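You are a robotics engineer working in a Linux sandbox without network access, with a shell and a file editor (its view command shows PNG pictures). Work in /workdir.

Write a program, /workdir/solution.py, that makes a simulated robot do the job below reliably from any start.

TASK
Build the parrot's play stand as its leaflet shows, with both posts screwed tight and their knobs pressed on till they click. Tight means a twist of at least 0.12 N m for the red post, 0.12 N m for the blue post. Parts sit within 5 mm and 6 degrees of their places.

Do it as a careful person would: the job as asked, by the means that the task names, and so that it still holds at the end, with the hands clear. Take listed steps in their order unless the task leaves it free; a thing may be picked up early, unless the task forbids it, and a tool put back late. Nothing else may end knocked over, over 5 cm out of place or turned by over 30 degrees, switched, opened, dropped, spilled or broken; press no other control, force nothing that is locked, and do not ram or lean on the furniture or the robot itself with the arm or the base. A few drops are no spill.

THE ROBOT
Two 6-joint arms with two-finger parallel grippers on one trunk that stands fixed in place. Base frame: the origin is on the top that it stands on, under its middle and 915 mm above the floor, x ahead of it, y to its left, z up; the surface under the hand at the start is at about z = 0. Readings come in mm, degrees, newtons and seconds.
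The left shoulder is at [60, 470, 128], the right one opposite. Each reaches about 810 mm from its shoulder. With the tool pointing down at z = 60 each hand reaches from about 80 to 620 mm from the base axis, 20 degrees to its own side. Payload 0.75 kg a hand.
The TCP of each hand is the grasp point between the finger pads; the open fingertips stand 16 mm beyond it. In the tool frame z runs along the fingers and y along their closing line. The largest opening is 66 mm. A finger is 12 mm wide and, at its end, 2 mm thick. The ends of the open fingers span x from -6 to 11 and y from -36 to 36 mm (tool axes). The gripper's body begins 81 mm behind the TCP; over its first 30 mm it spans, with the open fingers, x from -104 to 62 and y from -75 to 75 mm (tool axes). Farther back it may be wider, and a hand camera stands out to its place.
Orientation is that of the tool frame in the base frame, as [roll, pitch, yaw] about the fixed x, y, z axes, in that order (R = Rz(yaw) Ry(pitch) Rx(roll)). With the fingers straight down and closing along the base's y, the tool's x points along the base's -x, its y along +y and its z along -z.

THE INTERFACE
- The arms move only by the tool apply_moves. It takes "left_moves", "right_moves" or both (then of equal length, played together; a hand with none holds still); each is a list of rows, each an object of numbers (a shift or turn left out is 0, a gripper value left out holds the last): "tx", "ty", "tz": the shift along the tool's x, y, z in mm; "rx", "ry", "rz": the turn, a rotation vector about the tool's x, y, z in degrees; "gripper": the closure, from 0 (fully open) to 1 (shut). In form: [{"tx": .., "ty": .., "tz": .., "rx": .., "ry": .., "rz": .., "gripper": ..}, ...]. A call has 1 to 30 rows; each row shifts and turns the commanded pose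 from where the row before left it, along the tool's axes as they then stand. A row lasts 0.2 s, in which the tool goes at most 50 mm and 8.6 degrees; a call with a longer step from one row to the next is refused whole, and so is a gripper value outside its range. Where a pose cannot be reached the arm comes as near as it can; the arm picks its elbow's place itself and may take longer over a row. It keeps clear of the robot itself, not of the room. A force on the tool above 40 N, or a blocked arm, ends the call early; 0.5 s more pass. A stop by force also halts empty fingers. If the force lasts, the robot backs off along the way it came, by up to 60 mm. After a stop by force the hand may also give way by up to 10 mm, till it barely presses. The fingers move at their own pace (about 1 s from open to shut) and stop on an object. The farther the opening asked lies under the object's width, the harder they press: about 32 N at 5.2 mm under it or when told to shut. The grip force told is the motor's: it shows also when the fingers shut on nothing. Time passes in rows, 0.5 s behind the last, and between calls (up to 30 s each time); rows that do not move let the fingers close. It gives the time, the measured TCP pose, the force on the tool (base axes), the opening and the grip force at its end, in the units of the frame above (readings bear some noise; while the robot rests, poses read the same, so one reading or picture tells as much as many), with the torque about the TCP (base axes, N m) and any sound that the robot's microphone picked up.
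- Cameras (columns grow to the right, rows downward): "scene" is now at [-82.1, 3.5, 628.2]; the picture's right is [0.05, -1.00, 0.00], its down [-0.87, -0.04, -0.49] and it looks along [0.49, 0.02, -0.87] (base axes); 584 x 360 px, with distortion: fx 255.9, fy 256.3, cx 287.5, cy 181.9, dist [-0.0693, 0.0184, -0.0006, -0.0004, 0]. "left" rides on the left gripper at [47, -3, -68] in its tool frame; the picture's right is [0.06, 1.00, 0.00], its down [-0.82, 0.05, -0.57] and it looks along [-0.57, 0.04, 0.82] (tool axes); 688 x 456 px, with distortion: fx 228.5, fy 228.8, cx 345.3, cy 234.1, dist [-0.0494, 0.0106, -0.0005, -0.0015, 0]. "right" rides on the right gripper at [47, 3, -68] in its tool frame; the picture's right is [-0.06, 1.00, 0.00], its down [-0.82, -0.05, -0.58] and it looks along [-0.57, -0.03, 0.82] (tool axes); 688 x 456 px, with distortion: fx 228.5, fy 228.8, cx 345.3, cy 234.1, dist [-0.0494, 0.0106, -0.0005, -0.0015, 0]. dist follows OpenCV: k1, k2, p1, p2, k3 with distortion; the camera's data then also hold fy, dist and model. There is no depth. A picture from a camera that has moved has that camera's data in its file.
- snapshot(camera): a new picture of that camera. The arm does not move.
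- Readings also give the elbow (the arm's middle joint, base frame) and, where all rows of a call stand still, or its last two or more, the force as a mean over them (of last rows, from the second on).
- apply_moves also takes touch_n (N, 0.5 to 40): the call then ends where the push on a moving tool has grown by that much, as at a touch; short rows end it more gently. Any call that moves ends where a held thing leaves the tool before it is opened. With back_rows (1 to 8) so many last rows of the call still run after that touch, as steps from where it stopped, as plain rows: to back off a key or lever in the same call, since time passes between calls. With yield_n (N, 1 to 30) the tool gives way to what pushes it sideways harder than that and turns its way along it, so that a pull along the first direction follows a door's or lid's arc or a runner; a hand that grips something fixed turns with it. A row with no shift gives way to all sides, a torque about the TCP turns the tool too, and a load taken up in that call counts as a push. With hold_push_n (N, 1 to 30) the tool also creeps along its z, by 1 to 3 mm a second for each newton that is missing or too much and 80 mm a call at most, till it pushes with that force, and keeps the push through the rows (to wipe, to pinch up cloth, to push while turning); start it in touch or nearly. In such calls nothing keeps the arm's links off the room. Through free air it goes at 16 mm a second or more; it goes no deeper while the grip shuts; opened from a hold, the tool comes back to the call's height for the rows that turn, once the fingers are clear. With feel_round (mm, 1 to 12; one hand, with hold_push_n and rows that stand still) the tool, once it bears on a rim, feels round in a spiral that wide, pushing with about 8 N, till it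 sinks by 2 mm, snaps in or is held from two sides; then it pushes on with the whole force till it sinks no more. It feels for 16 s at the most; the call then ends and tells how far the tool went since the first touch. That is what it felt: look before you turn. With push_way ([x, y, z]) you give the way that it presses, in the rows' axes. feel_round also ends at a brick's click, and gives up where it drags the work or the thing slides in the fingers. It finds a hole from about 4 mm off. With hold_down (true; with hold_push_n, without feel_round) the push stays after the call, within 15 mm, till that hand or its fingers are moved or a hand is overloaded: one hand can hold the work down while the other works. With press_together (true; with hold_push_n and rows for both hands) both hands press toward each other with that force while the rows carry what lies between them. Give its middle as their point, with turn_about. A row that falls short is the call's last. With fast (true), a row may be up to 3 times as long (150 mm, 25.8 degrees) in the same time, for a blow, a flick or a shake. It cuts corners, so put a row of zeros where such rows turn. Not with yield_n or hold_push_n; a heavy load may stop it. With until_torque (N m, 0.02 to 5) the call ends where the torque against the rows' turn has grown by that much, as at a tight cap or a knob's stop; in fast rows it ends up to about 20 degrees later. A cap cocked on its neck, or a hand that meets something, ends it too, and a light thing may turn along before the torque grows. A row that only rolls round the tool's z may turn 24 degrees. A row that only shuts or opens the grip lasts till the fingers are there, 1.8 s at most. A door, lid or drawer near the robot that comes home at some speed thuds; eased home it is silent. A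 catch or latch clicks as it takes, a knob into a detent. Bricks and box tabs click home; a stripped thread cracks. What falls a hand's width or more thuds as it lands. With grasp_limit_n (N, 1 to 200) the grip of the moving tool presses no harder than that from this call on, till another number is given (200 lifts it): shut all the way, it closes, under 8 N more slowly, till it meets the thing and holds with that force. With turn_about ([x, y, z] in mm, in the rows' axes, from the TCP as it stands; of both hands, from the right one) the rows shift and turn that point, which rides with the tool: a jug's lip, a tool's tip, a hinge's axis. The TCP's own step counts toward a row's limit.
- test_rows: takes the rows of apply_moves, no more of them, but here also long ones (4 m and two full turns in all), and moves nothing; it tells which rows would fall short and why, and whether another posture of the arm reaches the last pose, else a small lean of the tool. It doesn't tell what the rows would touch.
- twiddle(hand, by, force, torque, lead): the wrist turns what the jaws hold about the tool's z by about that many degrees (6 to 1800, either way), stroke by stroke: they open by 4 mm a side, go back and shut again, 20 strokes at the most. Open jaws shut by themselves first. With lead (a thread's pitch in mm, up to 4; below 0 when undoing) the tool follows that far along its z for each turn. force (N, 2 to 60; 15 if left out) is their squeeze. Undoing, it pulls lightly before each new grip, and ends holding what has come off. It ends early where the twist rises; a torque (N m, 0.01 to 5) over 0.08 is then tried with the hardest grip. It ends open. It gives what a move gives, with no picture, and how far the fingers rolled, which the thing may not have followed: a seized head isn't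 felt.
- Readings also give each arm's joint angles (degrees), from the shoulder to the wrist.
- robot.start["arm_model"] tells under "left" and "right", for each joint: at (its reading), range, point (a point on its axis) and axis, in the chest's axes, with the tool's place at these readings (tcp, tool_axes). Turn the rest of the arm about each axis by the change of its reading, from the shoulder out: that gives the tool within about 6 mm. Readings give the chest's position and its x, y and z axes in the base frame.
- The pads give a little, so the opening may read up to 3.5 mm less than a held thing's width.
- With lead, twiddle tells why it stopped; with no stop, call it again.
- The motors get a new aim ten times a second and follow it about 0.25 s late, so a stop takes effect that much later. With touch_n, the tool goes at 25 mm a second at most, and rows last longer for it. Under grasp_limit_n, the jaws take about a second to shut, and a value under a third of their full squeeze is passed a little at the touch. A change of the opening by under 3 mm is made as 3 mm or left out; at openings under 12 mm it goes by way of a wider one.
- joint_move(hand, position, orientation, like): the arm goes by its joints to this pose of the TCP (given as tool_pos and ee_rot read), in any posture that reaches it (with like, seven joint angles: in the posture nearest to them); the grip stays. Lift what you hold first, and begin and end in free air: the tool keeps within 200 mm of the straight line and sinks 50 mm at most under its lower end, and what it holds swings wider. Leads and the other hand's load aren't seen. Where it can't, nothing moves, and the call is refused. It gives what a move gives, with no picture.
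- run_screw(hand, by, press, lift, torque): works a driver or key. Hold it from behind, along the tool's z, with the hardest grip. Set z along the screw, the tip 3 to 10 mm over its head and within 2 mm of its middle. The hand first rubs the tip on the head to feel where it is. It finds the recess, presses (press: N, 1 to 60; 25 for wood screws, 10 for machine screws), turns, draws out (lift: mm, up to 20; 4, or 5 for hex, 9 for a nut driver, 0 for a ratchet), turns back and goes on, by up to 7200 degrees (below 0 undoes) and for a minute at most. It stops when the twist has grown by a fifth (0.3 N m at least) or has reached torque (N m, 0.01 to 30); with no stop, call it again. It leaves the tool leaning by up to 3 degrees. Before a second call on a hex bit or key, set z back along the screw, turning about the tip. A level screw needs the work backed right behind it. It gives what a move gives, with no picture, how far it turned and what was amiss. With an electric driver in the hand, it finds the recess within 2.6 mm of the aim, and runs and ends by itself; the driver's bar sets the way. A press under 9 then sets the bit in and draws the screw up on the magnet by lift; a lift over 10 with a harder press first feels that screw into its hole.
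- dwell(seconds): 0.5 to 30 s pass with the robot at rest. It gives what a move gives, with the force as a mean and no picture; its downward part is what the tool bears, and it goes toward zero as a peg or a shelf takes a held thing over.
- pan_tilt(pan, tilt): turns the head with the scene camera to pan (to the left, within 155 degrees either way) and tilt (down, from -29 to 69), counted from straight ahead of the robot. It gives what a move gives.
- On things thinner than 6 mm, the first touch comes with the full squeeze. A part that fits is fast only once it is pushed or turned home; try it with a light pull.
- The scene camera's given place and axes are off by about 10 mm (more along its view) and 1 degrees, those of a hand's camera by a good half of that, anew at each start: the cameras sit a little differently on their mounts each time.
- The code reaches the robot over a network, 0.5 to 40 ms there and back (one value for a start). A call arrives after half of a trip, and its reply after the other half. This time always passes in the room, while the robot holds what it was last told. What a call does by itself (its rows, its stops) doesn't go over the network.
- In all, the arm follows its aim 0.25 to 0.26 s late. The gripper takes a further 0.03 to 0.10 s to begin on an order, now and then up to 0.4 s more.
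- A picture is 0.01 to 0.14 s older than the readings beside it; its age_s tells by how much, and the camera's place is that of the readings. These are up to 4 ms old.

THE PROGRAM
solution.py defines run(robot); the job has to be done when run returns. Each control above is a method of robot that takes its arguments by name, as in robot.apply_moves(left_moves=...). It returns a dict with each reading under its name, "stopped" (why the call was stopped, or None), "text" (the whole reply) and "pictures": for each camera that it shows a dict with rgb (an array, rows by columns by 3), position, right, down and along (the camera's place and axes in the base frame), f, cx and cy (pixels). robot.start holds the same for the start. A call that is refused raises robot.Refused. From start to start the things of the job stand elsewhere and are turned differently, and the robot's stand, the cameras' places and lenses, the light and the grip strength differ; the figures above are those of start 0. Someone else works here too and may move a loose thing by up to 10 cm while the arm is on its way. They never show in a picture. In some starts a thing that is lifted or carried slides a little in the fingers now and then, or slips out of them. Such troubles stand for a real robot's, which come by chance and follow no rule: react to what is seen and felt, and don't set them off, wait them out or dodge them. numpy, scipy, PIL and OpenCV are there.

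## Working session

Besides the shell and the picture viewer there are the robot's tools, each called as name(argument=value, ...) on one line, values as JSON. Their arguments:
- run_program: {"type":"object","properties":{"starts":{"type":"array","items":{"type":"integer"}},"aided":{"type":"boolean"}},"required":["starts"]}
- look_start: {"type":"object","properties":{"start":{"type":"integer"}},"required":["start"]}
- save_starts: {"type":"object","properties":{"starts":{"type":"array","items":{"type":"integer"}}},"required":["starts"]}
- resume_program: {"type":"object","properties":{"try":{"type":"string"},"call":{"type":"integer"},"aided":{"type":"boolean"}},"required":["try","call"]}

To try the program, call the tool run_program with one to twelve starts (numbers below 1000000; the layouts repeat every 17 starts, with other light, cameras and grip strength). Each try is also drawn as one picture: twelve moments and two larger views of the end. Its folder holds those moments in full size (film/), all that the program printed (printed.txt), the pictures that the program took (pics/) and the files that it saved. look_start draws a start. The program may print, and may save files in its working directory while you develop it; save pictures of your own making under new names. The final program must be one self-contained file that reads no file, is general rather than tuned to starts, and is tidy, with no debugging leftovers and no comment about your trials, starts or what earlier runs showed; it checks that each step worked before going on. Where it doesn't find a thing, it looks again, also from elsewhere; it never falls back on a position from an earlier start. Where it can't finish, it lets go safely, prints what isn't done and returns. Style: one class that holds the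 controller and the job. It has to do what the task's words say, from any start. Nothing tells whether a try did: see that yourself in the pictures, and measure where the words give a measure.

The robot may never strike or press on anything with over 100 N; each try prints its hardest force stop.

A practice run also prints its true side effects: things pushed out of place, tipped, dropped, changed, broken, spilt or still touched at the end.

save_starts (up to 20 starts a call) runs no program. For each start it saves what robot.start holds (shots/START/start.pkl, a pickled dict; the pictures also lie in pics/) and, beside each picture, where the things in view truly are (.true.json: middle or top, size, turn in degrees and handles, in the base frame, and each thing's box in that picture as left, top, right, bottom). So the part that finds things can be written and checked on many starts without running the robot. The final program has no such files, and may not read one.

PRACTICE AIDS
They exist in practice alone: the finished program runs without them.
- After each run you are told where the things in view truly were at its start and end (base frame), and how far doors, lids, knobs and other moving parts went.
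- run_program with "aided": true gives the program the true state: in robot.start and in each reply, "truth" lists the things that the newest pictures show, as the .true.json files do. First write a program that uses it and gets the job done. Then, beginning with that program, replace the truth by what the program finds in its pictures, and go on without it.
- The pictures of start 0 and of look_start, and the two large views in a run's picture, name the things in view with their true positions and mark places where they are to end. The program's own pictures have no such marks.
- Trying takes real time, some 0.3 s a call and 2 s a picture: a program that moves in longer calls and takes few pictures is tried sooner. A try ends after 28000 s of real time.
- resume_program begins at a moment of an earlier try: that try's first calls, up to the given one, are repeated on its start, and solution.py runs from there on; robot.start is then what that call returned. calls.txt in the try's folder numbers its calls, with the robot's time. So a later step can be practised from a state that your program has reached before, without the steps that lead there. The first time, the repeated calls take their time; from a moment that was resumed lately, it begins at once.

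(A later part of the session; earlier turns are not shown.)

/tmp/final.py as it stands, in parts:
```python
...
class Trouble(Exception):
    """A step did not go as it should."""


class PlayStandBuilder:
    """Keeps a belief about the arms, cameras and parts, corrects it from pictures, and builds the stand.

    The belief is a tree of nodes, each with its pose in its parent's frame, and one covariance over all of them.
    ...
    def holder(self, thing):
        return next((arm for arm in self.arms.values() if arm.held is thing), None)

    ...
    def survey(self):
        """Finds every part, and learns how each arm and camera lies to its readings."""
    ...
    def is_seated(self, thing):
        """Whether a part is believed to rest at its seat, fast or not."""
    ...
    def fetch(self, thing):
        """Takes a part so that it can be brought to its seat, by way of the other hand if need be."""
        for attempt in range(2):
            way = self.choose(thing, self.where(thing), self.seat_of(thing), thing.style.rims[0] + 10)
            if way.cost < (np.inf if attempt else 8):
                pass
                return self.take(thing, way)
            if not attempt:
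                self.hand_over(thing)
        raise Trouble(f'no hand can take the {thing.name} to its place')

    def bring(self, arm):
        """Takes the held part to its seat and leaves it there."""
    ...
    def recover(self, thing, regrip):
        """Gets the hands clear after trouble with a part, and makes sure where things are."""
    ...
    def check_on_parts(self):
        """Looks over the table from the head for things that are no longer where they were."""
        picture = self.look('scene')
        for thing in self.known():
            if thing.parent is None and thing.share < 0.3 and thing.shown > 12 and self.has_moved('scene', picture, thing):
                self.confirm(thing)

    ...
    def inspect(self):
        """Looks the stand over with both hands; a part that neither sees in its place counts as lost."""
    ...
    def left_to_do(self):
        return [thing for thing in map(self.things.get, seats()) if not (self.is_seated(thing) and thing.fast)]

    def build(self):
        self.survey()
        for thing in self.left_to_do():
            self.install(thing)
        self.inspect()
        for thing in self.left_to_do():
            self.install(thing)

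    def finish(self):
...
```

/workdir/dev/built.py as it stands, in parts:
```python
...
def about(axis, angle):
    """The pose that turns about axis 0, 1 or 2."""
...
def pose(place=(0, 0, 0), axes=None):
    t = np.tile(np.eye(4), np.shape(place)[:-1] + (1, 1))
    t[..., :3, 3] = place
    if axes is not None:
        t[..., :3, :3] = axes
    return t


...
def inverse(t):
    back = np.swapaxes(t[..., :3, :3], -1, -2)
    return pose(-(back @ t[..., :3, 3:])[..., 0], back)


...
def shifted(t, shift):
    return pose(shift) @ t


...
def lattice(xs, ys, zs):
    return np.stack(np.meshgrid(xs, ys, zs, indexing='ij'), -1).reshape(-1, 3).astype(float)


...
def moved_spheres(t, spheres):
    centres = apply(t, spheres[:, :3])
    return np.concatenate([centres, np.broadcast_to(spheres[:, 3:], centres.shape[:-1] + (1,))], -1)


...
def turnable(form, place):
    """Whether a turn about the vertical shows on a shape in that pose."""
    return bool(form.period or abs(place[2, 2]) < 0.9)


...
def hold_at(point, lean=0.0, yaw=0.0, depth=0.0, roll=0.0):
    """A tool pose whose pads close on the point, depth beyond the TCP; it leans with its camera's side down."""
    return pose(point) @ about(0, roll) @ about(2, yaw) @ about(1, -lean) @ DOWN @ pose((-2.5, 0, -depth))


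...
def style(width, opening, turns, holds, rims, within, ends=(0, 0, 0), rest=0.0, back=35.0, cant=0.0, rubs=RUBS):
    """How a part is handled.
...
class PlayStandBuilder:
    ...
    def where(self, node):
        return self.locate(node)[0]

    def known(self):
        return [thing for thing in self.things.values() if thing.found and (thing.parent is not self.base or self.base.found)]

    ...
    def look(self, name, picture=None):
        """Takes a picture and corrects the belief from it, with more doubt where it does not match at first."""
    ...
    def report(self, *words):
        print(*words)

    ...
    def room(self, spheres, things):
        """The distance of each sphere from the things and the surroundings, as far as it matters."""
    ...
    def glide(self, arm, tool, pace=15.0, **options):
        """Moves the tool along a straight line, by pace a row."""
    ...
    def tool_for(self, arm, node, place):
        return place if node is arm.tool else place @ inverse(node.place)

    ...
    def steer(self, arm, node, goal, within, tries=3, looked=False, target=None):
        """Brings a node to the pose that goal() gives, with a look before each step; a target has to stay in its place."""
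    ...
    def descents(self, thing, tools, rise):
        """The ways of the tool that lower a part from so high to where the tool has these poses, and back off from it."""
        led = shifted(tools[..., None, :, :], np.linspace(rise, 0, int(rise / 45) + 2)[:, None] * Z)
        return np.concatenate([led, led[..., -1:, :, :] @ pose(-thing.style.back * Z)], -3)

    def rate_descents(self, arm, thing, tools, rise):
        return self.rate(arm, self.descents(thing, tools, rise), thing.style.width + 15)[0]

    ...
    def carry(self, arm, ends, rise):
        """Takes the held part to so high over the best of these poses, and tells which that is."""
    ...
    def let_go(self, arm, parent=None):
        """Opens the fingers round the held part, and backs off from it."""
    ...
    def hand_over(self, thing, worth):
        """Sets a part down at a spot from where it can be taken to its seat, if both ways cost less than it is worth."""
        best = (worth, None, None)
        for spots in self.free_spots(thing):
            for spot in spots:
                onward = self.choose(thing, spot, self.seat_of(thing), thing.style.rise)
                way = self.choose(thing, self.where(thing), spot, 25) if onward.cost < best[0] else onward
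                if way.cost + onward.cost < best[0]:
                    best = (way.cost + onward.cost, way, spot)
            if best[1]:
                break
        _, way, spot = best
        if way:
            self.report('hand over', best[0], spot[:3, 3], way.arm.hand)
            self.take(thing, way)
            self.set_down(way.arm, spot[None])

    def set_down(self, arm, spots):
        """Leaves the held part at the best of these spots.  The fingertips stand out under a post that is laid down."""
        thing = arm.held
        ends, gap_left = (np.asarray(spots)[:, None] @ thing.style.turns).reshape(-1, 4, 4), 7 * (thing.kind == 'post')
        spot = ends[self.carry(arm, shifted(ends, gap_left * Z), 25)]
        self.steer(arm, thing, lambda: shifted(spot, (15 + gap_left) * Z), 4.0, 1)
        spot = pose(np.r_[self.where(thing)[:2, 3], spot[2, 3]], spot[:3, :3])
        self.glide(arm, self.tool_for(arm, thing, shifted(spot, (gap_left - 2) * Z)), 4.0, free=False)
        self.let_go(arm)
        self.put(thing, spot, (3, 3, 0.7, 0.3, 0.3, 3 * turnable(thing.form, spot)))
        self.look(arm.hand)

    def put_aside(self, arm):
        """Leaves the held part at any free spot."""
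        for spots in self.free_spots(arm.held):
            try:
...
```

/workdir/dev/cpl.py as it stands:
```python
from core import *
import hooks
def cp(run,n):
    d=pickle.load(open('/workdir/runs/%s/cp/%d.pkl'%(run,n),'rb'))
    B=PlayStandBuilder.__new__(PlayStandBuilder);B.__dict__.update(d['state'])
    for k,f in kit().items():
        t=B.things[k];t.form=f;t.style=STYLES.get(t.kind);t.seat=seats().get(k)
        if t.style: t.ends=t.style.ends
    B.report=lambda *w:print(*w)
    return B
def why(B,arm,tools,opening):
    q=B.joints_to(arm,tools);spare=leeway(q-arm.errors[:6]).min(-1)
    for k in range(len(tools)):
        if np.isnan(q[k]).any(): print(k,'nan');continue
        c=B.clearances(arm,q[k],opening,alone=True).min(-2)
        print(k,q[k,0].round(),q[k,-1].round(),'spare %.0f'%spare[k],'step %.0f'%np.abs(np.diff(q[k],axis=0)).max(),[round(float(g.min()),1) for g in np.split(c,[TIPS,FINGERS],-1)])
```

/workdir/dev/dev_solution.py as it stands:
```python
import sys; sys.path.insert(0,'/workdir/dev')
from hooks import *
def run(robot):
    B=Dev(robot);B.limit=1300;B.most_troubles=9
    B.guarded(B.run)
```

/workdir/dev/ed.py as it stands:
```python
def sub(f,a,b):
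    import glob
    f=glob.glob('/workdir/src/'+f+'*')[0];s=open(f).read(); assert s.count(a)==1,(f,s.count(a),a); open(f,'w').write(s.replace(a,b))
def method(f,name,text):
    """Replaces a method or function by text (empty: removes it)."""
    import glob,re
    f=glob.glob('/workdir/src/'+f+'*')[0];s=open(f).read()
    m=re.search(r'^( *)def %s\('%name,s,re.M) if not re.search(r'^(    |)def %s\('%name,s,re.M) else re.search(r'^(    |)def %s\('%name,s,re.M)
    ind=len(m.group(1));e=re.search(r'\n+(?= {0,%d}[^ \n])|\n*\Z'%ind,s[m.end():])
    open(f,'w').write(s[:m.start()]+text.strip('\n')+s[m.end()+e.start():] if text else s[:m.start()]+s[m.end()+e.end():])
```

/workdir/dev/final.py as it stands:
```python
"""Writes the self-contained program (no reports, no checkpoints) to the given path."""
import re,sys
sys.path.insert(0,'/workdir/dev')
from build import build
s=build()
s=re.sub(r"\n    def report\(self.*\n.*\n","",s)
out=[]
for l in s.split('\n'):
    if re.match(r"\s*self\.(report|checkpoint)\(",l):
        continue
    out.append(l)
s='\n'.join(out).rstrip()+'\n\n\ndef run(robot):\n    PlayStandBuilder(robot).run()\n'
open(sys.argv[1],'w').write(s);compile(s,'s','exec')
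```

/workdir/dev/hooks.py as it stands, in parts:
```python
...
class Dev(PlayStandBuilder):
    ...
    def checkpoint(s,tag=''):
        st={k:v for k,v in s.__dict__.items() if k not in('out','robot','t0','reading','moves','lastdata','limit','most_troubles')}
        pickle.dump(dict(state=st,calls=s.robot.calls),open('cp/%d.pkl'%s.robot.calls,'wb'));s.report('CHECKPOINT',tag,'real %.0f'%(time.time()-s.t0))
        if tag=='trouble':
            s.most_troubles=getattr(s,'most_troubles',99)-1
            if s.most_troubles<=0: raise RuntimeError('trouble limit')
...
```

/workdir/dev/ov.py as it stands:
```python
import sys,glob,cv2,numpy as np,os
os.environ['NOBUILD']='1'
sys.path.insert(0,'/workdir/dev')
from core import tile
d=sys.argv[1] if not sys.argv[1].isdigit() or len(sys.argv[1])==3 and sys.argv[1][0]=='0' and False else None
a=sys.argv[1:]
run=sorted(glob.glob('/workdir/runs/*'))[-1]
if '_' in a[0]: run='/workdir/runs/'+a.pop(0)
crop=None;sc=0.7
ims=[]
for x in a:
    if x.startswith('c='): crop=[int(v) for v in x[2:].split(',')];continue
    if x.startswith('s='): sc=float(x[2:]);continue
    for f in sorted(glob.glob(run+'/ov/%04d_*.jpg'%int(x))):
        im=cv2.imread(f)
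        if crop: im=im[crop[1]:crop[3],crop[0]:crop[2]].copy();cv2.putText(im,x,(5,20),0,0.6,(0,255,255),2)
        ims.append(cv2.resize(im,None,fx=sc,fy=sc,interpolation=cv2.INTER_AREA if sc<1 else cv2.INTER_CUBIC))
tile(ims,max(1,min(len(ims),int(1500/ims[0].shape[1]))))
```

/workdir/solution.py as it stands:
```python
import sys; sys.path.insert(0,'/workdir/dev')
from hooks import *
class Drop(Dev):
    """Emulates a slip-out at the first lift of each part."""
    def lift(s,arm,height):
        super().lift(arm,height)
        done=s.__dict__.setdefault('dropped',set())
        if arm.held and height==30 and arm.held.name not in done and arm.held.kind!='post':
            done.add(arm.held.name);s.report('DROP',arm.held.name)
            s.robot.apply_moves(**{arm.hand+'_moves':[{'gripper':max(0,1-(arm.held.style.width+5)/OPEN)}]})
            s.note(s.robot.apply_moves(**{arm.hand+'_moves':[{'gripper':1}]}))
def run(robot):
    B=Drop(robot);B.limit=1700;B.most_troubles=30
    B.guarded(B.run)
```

View /workdir/dev/c.png

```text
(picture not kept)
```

```bash
cd /workdir && cat src/b_shapes.py src/d_vision.py
```

```text
# ---------------------------------------------------------------- shapes
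# A shape lists what of a thing can be seen (edges, rods, a ball), the room it takes up (solids), and the paint to
# look for when searching for it (probes).  An edge is a set of points, each with its tangent and the normals of the
# two faces that meet there; a painted edge lies within one face.

HUES = ('wood', 'red', 'blue', 'green', 'yellow', 'orange', 'dark', 'steel', 'finger')
STEP = 3.0
NO_SPHERES = np.zeros((0, 4))


def edge(points, tangents, first, second, hue, painted=False, step=STEP):
    rows = np.zeros((len(points), 15))
    rows[:, 0:3], rows[:, 3:6], rows[:, 6:9], rows[:, 9:12] = points, tangents, first, second
    rows[:, 12:] = HUES.index(hue), step, painted
    return rows


def spread(a, b, step=STEP):
    a, b = np.asarray(a, float), np.asarray(b, float)
    count = max(2, round(length(b - a) / step))
    return a + np.outer((np.arange(count) + 1) / (count + 1), b - a)


def line(a, b, first, second, hue, painted=False, step=STEP):
    return edge(spread(a, b, step), unit(np.subtract(b, a)), first, second, hue, painted, step)


def spokes(count, axis=Z):
    """So many directions all round an axis."""
    u = unit(cross(axis, Y if abs(axis[1]) < 0.9 else X))
    angles = np.linspace(0, 2 * np.pi, count, endpoint=False)
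    return np.outer(np.cos(angles), u) + np.outer(np.sin(angles), cross(axis, u))


def circle(centre, axis, radius, hue, painted=False, side=1, step=2.5, bevel=(0, 0)):
    """A rim whose flat face looks along axis; side is -1 where the thing lies outside the circle."""
    out = spokes(max(12, round(6.3 * radius / step)), axis)
    return edge(centre + radius * out, cross(axis, out), unit(axis + bevel[0] * side * out),
                unit(side * out + bevel[1] * axis), hue, painted, step)


def outline(corners, normal, hue, painted=False, step=STEP):
    """The edges of a flat face whose corners run anticlockwise about its normal."""
    corners = np.asarray(corners, float)
    return np.vstack([line(a, b, normal, unit(cross(b - a, normal)), hue, painted, step)
                      for a, b in zip(corners, np.roll(corners, -1, 0))])


def prism(corners, rise, hue, step=STEP):
    """The edges of a face (corners anticlockwise about rise) that is drawn out by rise."""
    corners, up = np.asarray(corners, float), unit(rise)
    rows = [outline(corners + rise, up, hue, step=step), outline(corners[::-1], -up, hue, step=step)]
    for a, b, c in zip(np.roll(corners, 1, 0), corners, np.roll(corners, -1, 0)):
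        if cross(b - a, c - b) @ up > 0:
            rows.append(line(b, b + rise, unit(cross(b - a, up)), unit(cross(c - b, up)), hue, step=step))
    return np.vstack(rows)


def rectangle(x0, x1, y0, y1, z):
    return [(x0, y0, z), (x1, y0, z), (x1, y1, z), (x0, y1, z)]


def rod(a, b, radius, hue):
    points = spread(a, b)
    rows = np.zeros((len(points), 9))
    rows[:, 0:3], rows[:, 3:6], rows[:, 6:] = points, unit(np.subtract(b, a)), (radius, HUES.index(hue), STEP)
    return rows


def box(x0, x1, y0, y1, z0, z1, round_about=None):
    """A solid: a box, or the cylinder in it about the given axis (0, 1 or 2)."""
    low, high = np.array([x0, y0, z0], float), np.array([x1, y1, z1], float)
    return Record(middle=(low + high) / 2, half=(high - low) / 2, axis=round_about)


def drum(radius, z0, z1, x=0.0, y=0.0):
    return box(x - radius, x + radius, y - radius, y + radius, z0, z1, 2)


def lattice(xs, ys, zs):
    return np.stack(np.meshgrid(xs, ys, zs, indexing='ij'), -1).reshape(-1, 3).astype(float)


def beads(solid, most=8.0):
    """Spheres (x, y, z, radius) that fill a solid."""
    radius = min(most, solid.half.min())
    reach = solid.half - radius
    points = lattice(*[np.linspace(-r, r, int(np.ceil(2 * r / max(1.5 * radius, 9))) + 1) for r in reach])
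    if solid.axis is not None:
        across = np.arange(3) != solid.axis
        points[:, across] /= np.maximum(length(points[:, across]) / max(reach[across][0], 1e-6), 1)[:, None]
    return np.c_[points + solid.middle, np.full(len(points), radius)]


def moved_spheres(t, spheres):
    centres = apply(t, spheres[:, :3])
    return np.concatenate([centres, np.broadcast_to(spheres[:, 3:], centres.shape[:-1] + (1,))], -1)


def sphere_gaps(spheres, others):
    """The distance from each sphere to the nearest of the others."""
    squares = (spheres[..., :3] ** 2).sum(-1)[..., None] + (others[:, :3] ** 2).sum(-1) - 2 * spheres[..., :3] @ others[:, :3].T
    return (np.sqrt(np.maximum(squares, 0)) - spheres[..., 3:] - others[:, 3]).min(-1)


def shape(edges=(), rods=(), ball=None, solids=(), probes=(), period=0, rest=0.0, falls=()):
    """period is the turn about z after which it looks the same (0: any), rest the height of its origin on a top.

    falls are the other poses in which it may come to lie on a top.
    """
    corners = np.array([solid.middle + sign * solid.half for solid in solids for sign in (-1, 1)] or [np.zeros(3)])
    middle, half = (corners.max(0) + corners.min(0)) / 2, np.ptp(corners, axis=0) / 2
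    return Record(edges=np.vstack([np.zeros((0, 15)), *edges]), rods=np.vstack([np.zeros((0, 9)), *rods]), ball=ball,
                  solids=solids, beads=np.vstack([NO_SPHERES, *map(beads, solids)]), middle=middle, half=half,
                  radius=length(half) + 2, probes=probes, period=period, lies=[pose(rest * Z), *falls])


def turnable(form, place):
    """Whether a turn about the vertical shows on a shape in that pose."""
    return bool(form.period or abs(place[2, 2]) < 0.9)


def contour(form, eye):
    """The points of a shape that can show as an edge from eye: rows of point, tangent, outward way, hue, spacing."""
    e = form.edges
    sight = unit(eye - e[:, 0:3])
    first, second = (sight * e[:, 6:9]).sum(1), (sight * e[:, 9:12]).sum(1)
    painted = e[:, 14] > 0
    out = np.where(painted[:, None], e[:, 9:12], e[:, 6:9] + e[:, 9:12])
    rows = [np.c_[e[:, 0:6], out, e[:, 12:14]][np.where(painted, first > 0.15, first * second < 0)]]
    r = form.rods
    across = eye - r[:, 0:3]
    across -= (across * r[:, 3:6]).sum(1, keepdims=True) * r[:, 3:6]
    cos = r[:, 6] / np.maximum(length(across), 1e-6)
    r, across, cos = r[cos < 0.9], unit(across[cos < 0.9]), cos[cos < 0.9, None]
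    for sign in (1, -1):
        out = cos * across + sign * np.sqrt(1 - cos ** 2) * cross(r[:, 3:6], across)
        rows.append(np.c_[r[:, 0:3] + r[:, 6:7] * out, r[:, 3:6], out, r[:, 7:9]])
    if form.ball:
        middle, radius, hue = form.ball
        way = unit(eye - middle)
        cos = min(radius / length(eye - middle), 0.9)
        rim = circle(middle + radius * cos * way, way, radius * np.sqrt(1 - cos ** 2), hue, step=2.0)
        rows.append(np.c_[rim[:, 0:6], rim[:, 9:14]][rim[:, 2] > 1.0])
    return np.vstack(rows)


def hides(solid, eye, points, margins):
    """Which of the points lie behind the solid, grown by their margins, as seen from eye."""
    start, way, half = eye - solid.middle, points - eye, np.maximum(solid.half + margins[:, None], 0.1)
    way = np.where(np.abs(way) < 1e-9, 1e-9, way)
    a, b = (-half - start) / way, (half - start) / way
    enter, leave = np.minimum(a, b), np.maximum(a, b)
    if solid.axis is not None:
        i, j = [k for k in range(3) if k != solid.axis]
        square = way[:, i] ** 2 + way[:, j] ** 2
        middle = -(start[i] * way[:, i] + start[j] * way[:, j]) / square
        chord = middle ** 2 - (start[i] ** 2 + start[j] ** 2 - half[:, i] ** 2) / square
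        root = np.sqrt(np.maximum(chord, 0))
        enter[:, i], leave[:, i] = middle - root, np.where(chord > 0, middle + root, -1)
    enter, leave = enter.max(1), leave.min(1)
    return (enter < leave) & (enter < 1 - (2.0 + 2 * np.maximum(margins, 0)) / length(way)) & (leave > 0)


def behind_spheres(spheres, eye, points):
    """For each of the points, whether any sphere (x, y, z, radius) stands between it and eye."""
    centres = spheres[:, :3] - eye
    along = unit(points - eye) @ centres.T
    return (((centres ** 2).sum(1) - along ** 2 < spheres[:, 3] ** 2) & (along > 0)
            & (along < length(points - eye)[:, None])).any(1)


def distance_to(solid, points):
    """The distance of the points from the solid, below zero inside it."""
    d = np.abs(points - solid.middle)
    if solid.axis is None:
        d = d - solid.half
    else:
        i, j = [k for k in range(3) if k != solid.axis]
        d = np.stack([np.hypot(d[..., i], d[..., j]) - solid.half[i], d[..., solid.axis] - solid.half[solid.axis]], -1)
    return length(np.maximum(d, 0)) + np.minimum(d.max(-1), 0)


# ---------------------------------------------------------------- pictures

# Hue angle (from, to) and saturation (from, to) of each paint in the plane of log(R/G) and log(G/B).
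PAINTS = {'wood': (42, 88, 0.1, 0.66), 'red': (-16, 11, 0.45, 9), 'blue': (-142, -98, 0.3, 9),
          'green': (112, 158, 0.28, 9), 'yellow': (69, 100, 0.47, 9), 'orange': (15, 52, 0.48, 9)}


def ramp(value, middle, width):
    return np.clip((value - middle) / width + 0.5, 0, 1)


def camera_pose(data):
    return pose(data['position'], Rotation.from_matrix(np.array([data['right'], data['down'], data['along']]).T).as_matrix())


def develop(data):
    """A picture with its lens, its camera's pose as read, and its colours set against the white."""
    rgb = np.asarray(data['rgb'], np.float32)
    soft = cv2.GaussianBlur(rgb, (0, 0), 0.7)
    log = np.log(soft + 10)
    a, b = log[..., 0] - log[..., 1], log[..., 1] - log[..., 2]
    pale = (soft.min(2) > 100) & (soft.max(2) < 252)
    white = np.zeros(2)
    for reach in (0.2, 0.12, 0.08):
        near = pale & (np.hypot(a - white[0], b - white[1]) < reach)
        if near.sum() > 1500:
            white = np.array([np.median(a[near]), np.median(b[near])])
    a, b = a - white[0], b - white[1]
    return Record(rgb=soft, light=log.mean(2), hue=np.degrees(np.arctan2(b, a)), strength=np.hypot(a, b),
                  focal=np.array([data['f'], data.get('fy', data['f'])]), centre=np.array([data['cx'], data['cy']]),
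                  lens=np.array(data.get('dist', np.zeros(5)), float), size=np.array(rgb.shape[1::-1]),
                  pose=camera_pose(data), free=np.ones(rgb.shape[:2], np.uint8), maps={})


def paint_map(picture, hue):
    """How much each pixel looks like that paint, from 0 to 1.  In a glare, paints look paler and yellower."""
    if hue not in picture.maps:
        a0, a1, s0, s1 = PAINTS[hue]
        brightness = picture.rgb.max(2)
        glare = ramp(brightness, 220, 60)
        strength = picture.strength / (1 - 0.3 * glare)
        picture.maps[hue] = (ramp(picture.hue, a0, 10) * ramp(picture.hue - 22 * glare, a1, -10) * ramp(strength, s0, 0.5 * s0)
                             * ramp(strength, s1, -0.2) * ramp(brightness, 45, 25)).astype(np.float32)
    return picture.maps[hue]


def project(picture, points):
    """The pixels of points in the camera's frame; what lies behind the camera comes out far off."""
    k1, k2, p1, p2, k3 = picture.lens
    depth = np.maximum(points[..., 2], 1e-3)
    x, y = np.clip(points[..., 0] / depth, -3, 3), np.clip(points[..., 1] / depth, -3, 3)
    r2 = x * x + y * y
    radial = 1 + np.minimum(r2, 4) * (k1 + np.minimum(r2, 4) * (k2 + np.minimum(r2, 4) * k3))
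    return np.stack([x * radial + 2 * p1 * x * y + p2 * (r2 + 2 * x * x),
                     y * radial + p1 * (r2 + 2 * y * y) + 2 * p2 * x * y], -1) * picture.focal + picture.centre


def pixels_of(picture, points):
    return project(picture, apply(inverse(picture.pose), points))


def sample(image, pixels):
    pixels = pixels.astype(np.float32)
    return cv2.remap(image, pixels[..., 0], pixels[..., 1], cv2.INTER_LINEAR, borderMode=cv2.BORDER_REPLICATE)


def in_view(picture, pixels, border=4):
    inside = ((pixels > border) & (pixels < picture.size - 1 - border)).all(-1)
    index = np.clip(np.rint(pixels), 0, picture.size - 1).astype(int)
    return inside & (picture.free[index[..., 1], index[..., 0]] > 0)


def blank_fingers(picture, mount, opening):
    """Marks the pixels that the camera's own fingers cover."""
    corners = np.array([(-38, 9.8, -80), (-2.4, 0, 16), (8, 0, 17), (8, 2.5, 15), (17, 23, -33), (20, 60, -37), (20, 120, -50)])
    covered = np.zeros_like(picture.free)
    for sign in BOTH:
        pixels = project(picture, apply(inverse(mount), (corners + opening / 2 * Y) * [1, sign, 1]))
        pixels = np.vstack([pixels, picture.centre + [sign * 900, 500], [pixels[0, 0], picture.centre[1] + 500]])
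        cv2.fillPoly(covered, [np.rint(pixels).astype(np.int32)], 1)
    picture.free[cv2.dilate(covered, np.ones((7, 7))) > 0] = 0


def visible_marks(picture, scene, spheres):
    """The contour points of the things in scene, a list of (shape, pose), that nothing hides."""
    eye = picture.pose[:3, 3]
    rows = []
    for owner, (form, place) in enumerate(scene):
        c = contour(form, apply(inverse(place), eye))
        rows.append(np.c_[apply(place, c[:, 0:3]), c[:, 3:6] @ place[:3, :3].T, c[:, 6:9] @ place[:3, :3].T, c[:, 9:],
                          np.full(len(c), owner)])
    rows = np.vstack(rows)
    rows = rows[((rows[:, :3] - eye) @ picture.pose[:3, 2] > 12) & in_view(picture, pixels_of(picture, rows[:, :3]))]
    hidden = behind_spheres(spheres, eye, rows[:, :3])
    for owner, (form, place) in enumerate(scene):
        middle = apply(place, form.middle) - eye
        near = np.flatnonzero(~hidden & (length(cross(unit(rows[:, :3] - eye), middle)) < form.radius))
        back = inverse(place)
        for solid in form.solids if len(near) else ():
            hidden[near] |= hides(solid, apply(back, eye), apply(back, rows[near, :3]), np.where(rows[near, 11] == owner, -0.7, 0.6))
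    rows = rows[~hidden]
    points = rows[:, :3]
    pixels = pixels_of(picture, points)
    slopes = np.stack([(pixels_of(picture, points + 0.1 * axis) - pixels) / 0.1 for axis in (X, Y, Z)], 2)
    along, outward = (slopes @ rows[:, 3:6, None])[..., 0], (slopes @ rows[:, 6:9, None])[..., 0]
    normals = unit(along)[:, ::-1] * [1, -1]
    normals *= np.sign((outward * normals).sum(1, keepdims=True))
    return Record(points=points, pixels=pixels, normals=normals, slopes=(normals[:, :, None] * slopes).sum(1),
                  hues=rows[:, 9].astype(int), owners=rows[:, 11].astype(int),
                  weights=np.minimum(length(along) * rows[:, 10] / 2.5, 1.0))


def find_edges(picture, marks, reaches):
    """Searches across each mark, as far as its reach, for its edge: the offset in pixels and whether there was one."""
    offsets = np.arange(-np.ceil(reaches.max()) - 3, np.ceil(reaches.max()) + 3.1, 0.5)
    grid = marks.pixels[:, None] + offsets[:, None] * marks.normals[:, None]
    along = marks.normals[:, None, ::-1] * [1, -1]
    colours = (sample(picture.rgb, grid) + sample(picture.rgb, grid + along) + sample(picture.rgb, grid - along)) / 3
    slope = np.zeros(grid.shape[:2])
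    slope[:, 1:-1] = length(colours[:, 2:] - colours[:, :-2])
    fits = np.zeros(grid.shape[:2])
    for index in np.unique(marks.hues):
        rows, hue = marks.hues == index, HUES[index]
        values = sample(paint_map(picture, hue) if hue in PAINTS else picture.light, grid[rows])
        inner, outer = np.roll(values, 4, 1), np.roll(values, -4, 1)
        if hue in PAINTS:
            fits[rows] = inner * (1 - 0.7 * outer) * np.minimum(slope[rows] / 14, 1) * ramp(slope[rows], 40, 200)
        elif hue == 'steel':
            fits[rows] = np.minimum(slope[rows] / 60, 1)
        else:
            fits[rows] = np.minimum((outer - inner) / (1.2 if hue == 'dark' else 1.0), 1)
    peak = (slope >= np.roll(slope, 1, 1)) & (slope > np.roll(slope, -1, 1)) & (np.abs(offsets) <= reaches[:, None])
    fits *= peak & (fits > 0.1) & in_view(picture, grid, 2)
    best = np.argmax(fits * np.exp(-(offsets / reaches[:, None]) ** 2), 1)
    rows = np.arange(len(best))
    found = fits[rows, best] > 0
    best = np.clip(best, 1, len(offsets) - 2)
    left, middle, right = slope[rows, best - 1], slope[rows, best], slope[rows, best + 1]
    fine = np.clip(0.5 * (left - right) / np.minimum(left - 2 * middle + right, -1e-6), -0.5, 0.5)
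    return offsets[best] + 0.5 * fine, found


def top_view(picture, hue, xs, ys, height):
    """What shows at each spot of a level: a paint, or for 'rim k' an edge across the k-th of twelve directions."""
    pixels = pixels_of(picture, lattice(xs, ys, [height])).reshape(len(xs), len(ys), 2)
    seen = in_view(picture, pixels)
    if hue in PAINTS:
        return sample(paint_map(picture, hue), pixels) * seen
    down, right = np.gradient(cv2.GaussianBlur(sample(picture.light, pixels), (0, 0), 0.6), xs[1] - xs[0])
    way = spokes(24)[int(hue.split()[1])]
    across, along = np.abs(down * way[0] + right * way[1]), np.abs(down * way[1] - right * way[0])
    return cv2.dilate(np.clip((across - 1.5 * along) / 0.04, 0, 1).astype(np.float32), np.ones((2, 2))) * seen


def likely_places(picture, form, lie, floor, low, high, cell=2.0):
    """Where between the corners low and high a shape may lie so on a floor: (score up to 1, pose), best first."""
    lie = shifted(lie, floor * Z)
    rim = int(max(np.abs(apply(lie, points)[:, :2]).max() for points, _, _ in form.probes) * 1.5 / cell) + 1
    span = int(15 / cell)
    xs, ys = [np.arange(a - (rim + span) * cell, b + (rim + span) * cell, cell) for a, b in zip(low, high)]
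    size = np.array([len(xs), len(ys)]) - 2 * rim
    best, best_yaw, views = np.full(size, -9.0), np.zeros(size), {}
    for yaw in np.arange(0, max(form.period if lie[2, 2] > 0.9 else 360 * turnable(form, lie), 1), 4.0):
        score = np.zeros(size, np.float32)
        for points, hue, weight in form.probes:
            for x, y, z in apply(about(2, yaw) @ lie, points).round(1):
                if (hue, z) not in views:
                    views[hue, z] = top_view(picture, hue, xs, ys, z).astype(np.float32)
                i, j = rim + round(x / cell), rim + round(y / cell)
                score += np.float32(weight / len(points)) * views[hue, z][i:i + size[0], j:j + size[1]]
        best_yaw[score > best] = yaw
        best = np.maximum(best, score)
    best = best / sum(max(weight, 0) for _, _, weight in form.probes)
    smooth = cv2.GaussianBlur(best, (0, 0), 0.8)
    peaks = (smooth >= cv2.dilate(smooth, np.ones((2 * span + 1, 2 * span + 1)))) & (best > 0.2)
    peaks = np.argwhere(peaks[span:-span, span:-span]) + span
    return sorted(((best[i, j], flat(xs[i + rim], ys[j + rim], 0, best_yaw[i, j]) @ lie) for i, j in peaks),
                  key=lambda found: -found[0])
```

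```bash
cd /workdir/dev && awk '$1>=605 && $1<=612' ../runs/047_start38/out.txt | cut -c1-170; python3 -c "
from cpl import *
B=cp('047_start38',605);arm=B.arms['left'];t=arm.held
print(t.place, inverse(t.place), B.where(B.base))
lies=t.form.lies[0][None]
others = [o for o in B.known() if o is not t and o is not B.base]
spots = (B.where(B.base) @ pose(lattice([0], (-70, -30), [BASE_TOP]))[:, None] @ lies).reshape(-1, 4, 4)
print([B.room(moved_spheres(s, t.form.beads), others).min() for s in spots])
for s in spots:
  tools=s@t.style.turns@inverse(t.place)
  why(B,arm,B.descents(t,tools,25),46)
"
```

```text
 605   783   look right [ 0.06 -0.01 -0.05 -0.    0.01 -0.  ] bb:83/94 bp:94/106 bk:77/31 gr:82/68 pp:86/142
 605   783 TROUBLE the blue knob does not go in
 605   783 CHECKPOINT trouble real 1208
 609   791   look right [ 0.04  0.51  0.38 -0.13 -0.02  0.02] bb:81/401 bp:90/55 yr:70/37 gr:49/34 pp:90/128
 611   795   look scene [-0.03  0.05 -0.03 -0.   -0.   -0.  ] bb:84/315 bp:50/21 rk:93/25 yr:89/31 pp:82/97 c1:31/31
 611   795 TROUBLE there is no room to put the blue knob down
 611   795 CHECKPOINT trouble real 1223
[[-0.81  0.   -0.59 -0.87]
 [ 0.01  1.   -0.01 -1.05]
 [ 0.59 -0.02 -0.81 17.46]
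 [ 0.    0.    0.    1.  ]] [[ -0.81   0.01   0.59 -10.91]
 [  0.     1.    -0.02   1.38]
 [ -0.59  -0.01  -0.81  13.64]
 [  0.     0.     0.     1.  ]] [[   1.      0.07   -0.    235.85]
 [  -0.07    1.     -0.   -116.72]
 [   0.      0.      1.      0.  ]
 [   0.      0.      0.      1.  ]]
[np.float64(25.98154257710722), np.float64(25.99242483083229)]
0 nan
1 nan
2 nan
3 nan
4 nan
5 nan
6 nan
7 nan
8 nan
9 nan
10 nan
11 nan
12 nan
13 nan
14 nan
15 nan
16 nan
17 [-68.  57.  36. -26.  62.  49.] [-67.  51.  46. -28.  59.  52.] spare 6 step 7 [-4.9, 9.0, -39.1]
18 [-71.  50.  48. -18.  50.  32.] [-70.  45.  58. -20.  46.  35.] spare 12 step 7 [-4.9, 9.0, -37.3]
19 [-74.  47.  53.  -5.  44.   8.] [-74.  42.  63.  -6.  40.   9.] spare 15 step 7 [-4.9, 9.0, -34.5]
20 [-77.  48.  53.  10.  44. -18.] [-78.  43.  62.  11.  41. -19.] spare 15 step 7 [-4.9, 9.0, -39.0]
21 [-81.  51.  47.  22.  52. -40.] [-82.  46.  56.  24.  49. -43.] spare 11 step 7 [-4.9, 9.0, -45.0]
22 [-83.  59.  31.  28.  66. -54.] [-85.  53.  42.  30.  62. -59.] spare 4 step 8 [-4.9, 9.0, -44.8]
23 nan
0 nan
1 nan
2 nan
3 nan
4 nan
5 nan
6 nan
7 nan
8 nan
9 nan
10 nan
11 nan
12 nan
13 nan
14 nan
15 nan
16 [-64.  53.  43. -33.  69.  68.] [-63.  50.  49. -34.  68.  71.] spare 10 step 4 [-4.9, 9.0, -50.5]
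17 [-66.  45.  58. -30.  54.  56.] [-65.  42.  64. -32.  53.  59.] spare 17 step 5 [-4.9, 9.0, -40.0]
18 [-69.  41.  66. -22.  43.  38.] [-68.  37.  73. -24.  41.  41.] spare 21 step 6 [-4.9, 9.0, -34.9]
19 [-73.  39.  70.  -8.  36.  12.] [-72.  34.  77.  -9.  33.  13.] spare 23 step 6 [-4.9, 9.0, -37.7]
20 [-76.  39.  70.  10.  37. -18.] [-77.  34.  77.  12.  34. -20.] spare 23 step 6 [-4.9, 9.0, -47.7]
21 [-80.  41.  66.  24.  44. -43.] [-81.  37.  72.  26.  42. -46.] spare 21 step 6 [-4.9, 9.0, -46.7]
22 [-82.  46.  57.  31.  55. -61.] [-84.  42.  63.  33.  54. -64.] spare 17 step 5 [-4.9, 9.0, -51.5]
23 [-84.  53.  42.  34.  70. -72.] [-86.  50.  48.  35.  69. -75.] spare 9 step 4 [-4.9, 9.0, -34.1]
```

```bash
cd /workdir/dev && cat ed.py && python3 -c "
from cpl import *
B=cp('046_start36',154);arm=B.arms['left'];t=arm.held
lies = about(2, np.arange(0, 360, 45.0)) @ t.form.lies[1]
spots=(pose(np.array([[90,150,0.],[90,0,0],[420,-100,0]]))[:,None]@lies).reshape(-1,4,4)
ends=(spots[:,None]@t.style.turns).reshape(-1,4,4)
import time
for g in (0,7,14,22,32,45):
    t0=time.time();c=B.rate_descents(arm,t,shifted(ends,g*Z)@inverse(t.place),25);print(g,c.min(),(c<np.inf).sum(),time.time()-t0)
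B=cp('046_start38',40);t=B.things['red post'];print(B.where(t));print(B.where(B.things['blue post'])[:3,3])
"; python3 ov.py 046_start38 s=0.7 38 36 >/dev/null; ls ../runs/046_start38/ov | head -30 | tr '\n' ' '
```

```text
def sub(f,a,b):
    import glob
    f=glob.glob('/workdir/src/'+f+'*')[0];s=open(f).read(); assert s.count(a)==1,(f,s.count(a),a); open(f,'w').write(s.replace(a,b))
def method(f,name,text):
    """Replaces a method or function by text (empty: removes it)."""
    import glob,re
    f=glob.glob('/workdir/src/'+f+'*')[0];s=open(f).read()
    m=re.search(r'^( *)def %s\('%name,s,re.M) if not re.search(r'^(    |)def %s\('%name,s,re.M) else re.search(r'^(    |)def %s\('%name,s,re.M)
    ind=len(m.group(1));e=re.search(r'\n+(?= {0,%d}[^ \n])|\n*\Z'%ind,s[m.end():])
    open(f,'w').write(s[:m.start()]+text.strip('\n')+s[m.end()+e.start():] if text else s[:m.start()]+s[m.end()+e.end():])
0 inf 0 0.0831911563873291
7 inf 0 0.08571791648864746
14 inf 0 0.0856790542602539
22 2.6537442344992743 4 0.07819151878356934
32 1.374320979345253 20 0.0781393051147461
45 0.5992542112133912 37 0.07861757278442383
[[ -0.     0.95   0.31 422.67]
 [  0.06   0.31  -0.95 311.68]
 [ -1.     0.02  -0.06  22.42]
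 [  0.     0.     0.     1.  ]]
[362.76 218.16   7.92]
0007_left.jpg 0009_left.jpg 0012_right.jpg 0014_right.jpg 0016_scene.jpg 0018_left.jpg 0020_left.jpg 0022_left.jpg 0031_right.jpg 0035_left.jpg 0037_left.jpg 0038_scene.jpg 0040_scene.jpg 0042_right.jpg 0045_left.jpg 0046_scene.jpg 0048_scene.jpg 0050_right.jpg 0053_left.jpg 0054_scene.jpg 0056_scene.jpg 0058_right.jpg 0061_left.jpg 0062_scene.jpg 0064_scene.jpg 0066_right.jpg 0069_left.jpg 0070_scene.jpg 0072_scene.jpg 
```

View /workdir/dev/c.png

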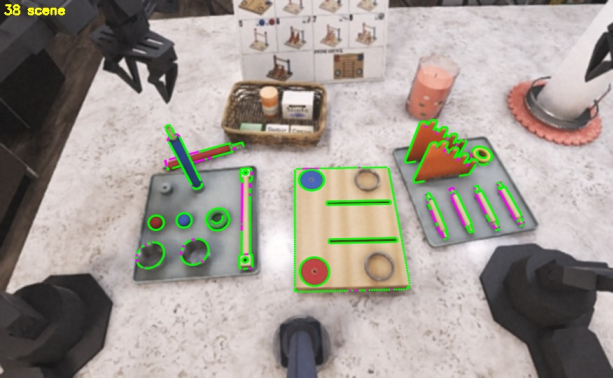

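```bash
cd /workdir/dev && head -30 ../src/a_geometry.py && python3 - <<'E'
from ed import *
method('i','set_down','''
    def set_down(self, arm, spots):
        """Leaves the held part at the best of these spots, from as low as the hand can get with it."""
        thing = arm.held
        ends = (np.asarray(spots)[:, None] @ thing.style.turns).reshape(-1, 4, 4)
        fall = next((fall for fall in (0, 4, 7, 14, 23, 33) if
                     self.rate_descents(arm, thing, self.tool_for(arm, thing, shifted(ends, fall * Z)), 25).min() < 6 + fall / 4), 33)
        spot = ends[self.carry(arm, shifted(ends, fall * Z), 25)]
        self.steer(arm, thing, lambda: shifted(spot, (15 + fall) * Z), 4.0, 1)
        spot = pose(np.r_[self.where(thing)[:2, 3], spot[2, 3]], spot[:3, :3])
        self.glide(arm, self.tool_for(arm, thing, shifted(spot, (fall - 2) * Z)), 4.0, free=False)
        self.let_go(arm)
        self.put(thing, spot, (3, 3, 0.7, 0.3, 0.3, 3 * turnable(thing.form, spot)))
        self.look(arm.hand)
''')
E
python3 - <<'E'
import sys; sys.path.insert(0,'/workdir/dev')
from cpl import *
B=cp('046_start36',154);arm=B.arms['left'];t=arm.held
lies = about(2, np.arange(0, 360, 45.0)) @ t.form.lies[1]
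spots=(pose(np.array([[90,150,0.],[90,0,0],[420,-100,0]]))[:,None]@lies).reshape(-1,4,4)
ends=(spots[:,None]@t.style.turns).reshape(-1,4,4)
for h,lean,d in((52,56,2),(52,68,2),(76,56,2),(52,56,9),(80,80,9),(64,68,9)):
  hold=hold_at(h*Z,lean,depth=d)
  print(h,lean,d,[round(float(B.rate_descents(arm,t,shifted(ends,g*Z)@hold,25).min()),1) for g in (0,4,7,14,23,33)])
E
```

```text
"""Builds the parrot's play stand with two arms, steered by the hand cameras.

Lengths are in mm and angles in degrees.  A pose is a 4 x 4 matrix, in the robot's base frame unless said otherwise.
"""
from contextlib import suppress
from itertools import islice
from types import SimpleNamespace as Record

import cv2
import numpy as np
from scipy.linalg import block_diag
from scipy.spatial.transform import Rotation

X, Y, Z = np.eye(3)


# ---------------------------------------------------------------- poses (most of these also take stacks of them)

def length(v):
    return np.linalg.norm(v, axis=-1)


def unit(v):
    v = np.asarray(v, float)
    return v / np.maximum(length(v), 1e-9)[..., None]


def cross(a, b):
    return a[..., [1, 2, 0]] * b[..., [2, 0, 1]] - a[..., [2, 0, 1]] * b[..., [1, 2, 0]]

52 56 2 [inf, inf, 1.8, 0.1, 0.0, 0.0]
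52 68 2 [inf, inf, 1.7, 0.0, 0.0, 0.0]
76 56 2 [inf, inf, 1.7, 0.2, 0.1, 0.1]
52 56 9 [3.2, 0.3, 0.2, 0.0, 0.0, 0.0]
80 80 9 [1.5, 0.0, 0.0, 0.0, 0.0, 0.0]
64 68 9 [2.4, 0.1, 0.0, 0.0, 0.0, 0.0]
```

```bash
cd /workdir/dev && python3 - <<'E'
from ed import *
sub('a','from itertools import islice','from itertools import groupby, islice')
sub('f','''    """A step did not go as it should."""
''','''    """A step did not go as it should."""


class Blocked(Trouble):
    """No hand can take a part where it lies."""
''')
sub('i',"raise Trouble(f'no hand can take","raise Blocked(f'no hand can take")
method('j','install','''
    def install(self, thing, attempt):
        """Puts a part in its place and makes it fast; at every second new attempt it is taken afresh."""
        if attempt or not thing.found:
            self.recover(thing, regrip=attempt % 2 == 0)
        if not self.is_seated(thing):
            if not self.holder(thing):
                self.check_on_parts()
                self.fetch(thing)
            self.clicked = False
            self.bring(self.holder(thing))
        if not thing.fast:
            (self.screw if thing.kind == 'post' else self.press)(thing)
        self.checkpoint('DONE ' + thing.name)

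    def do_step(self, things):
        """Installs the parts of one step of the leaflet, starting over after each trouble.

        A part that no hand can take waits for the others, which may be in its way.
        """
        queue = [(thing, 0) for thing in things]
        while queue:
            thing, attempt = queue.pop(0)
            try:
                self.install(thing, attempt)
            except (Trouble, self.robot.Refused) as trouble:
                print(f'Trouble with the {thing.name}: {trouble}')
                self.report('TROUBLE', trouble)
                self.checkpoint('trouble')
                if attempt < 5:
                    queue.insert(len(queue) if isinstance(trouble, Blocked) else 0, (thing, attempt + 1))
                elif not self.is_seated(thing):
                    raise Trouble(f'the {thing.name} could not be put in its place')

    def do_steps(self):
        for _, things in groupby(self.left_to_do(), lambda thing: thing.kind):
            self.do_step(things)
''')
method('j','build','''
    def build(self):
        self.survey()
        self.checkpoint('survey')
        self.do_steps()
        self.inspect()
        self.do_steps()
''')
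E
cd .. && python3 dev/final.py /tmp/f.py && python3 -m pyflakes /tmp/f.py 2>&1 | head; cp dev/dev_solution.py solution.py; cp -r src src_048
```

```text
python3.13: No module named pyflakes
```

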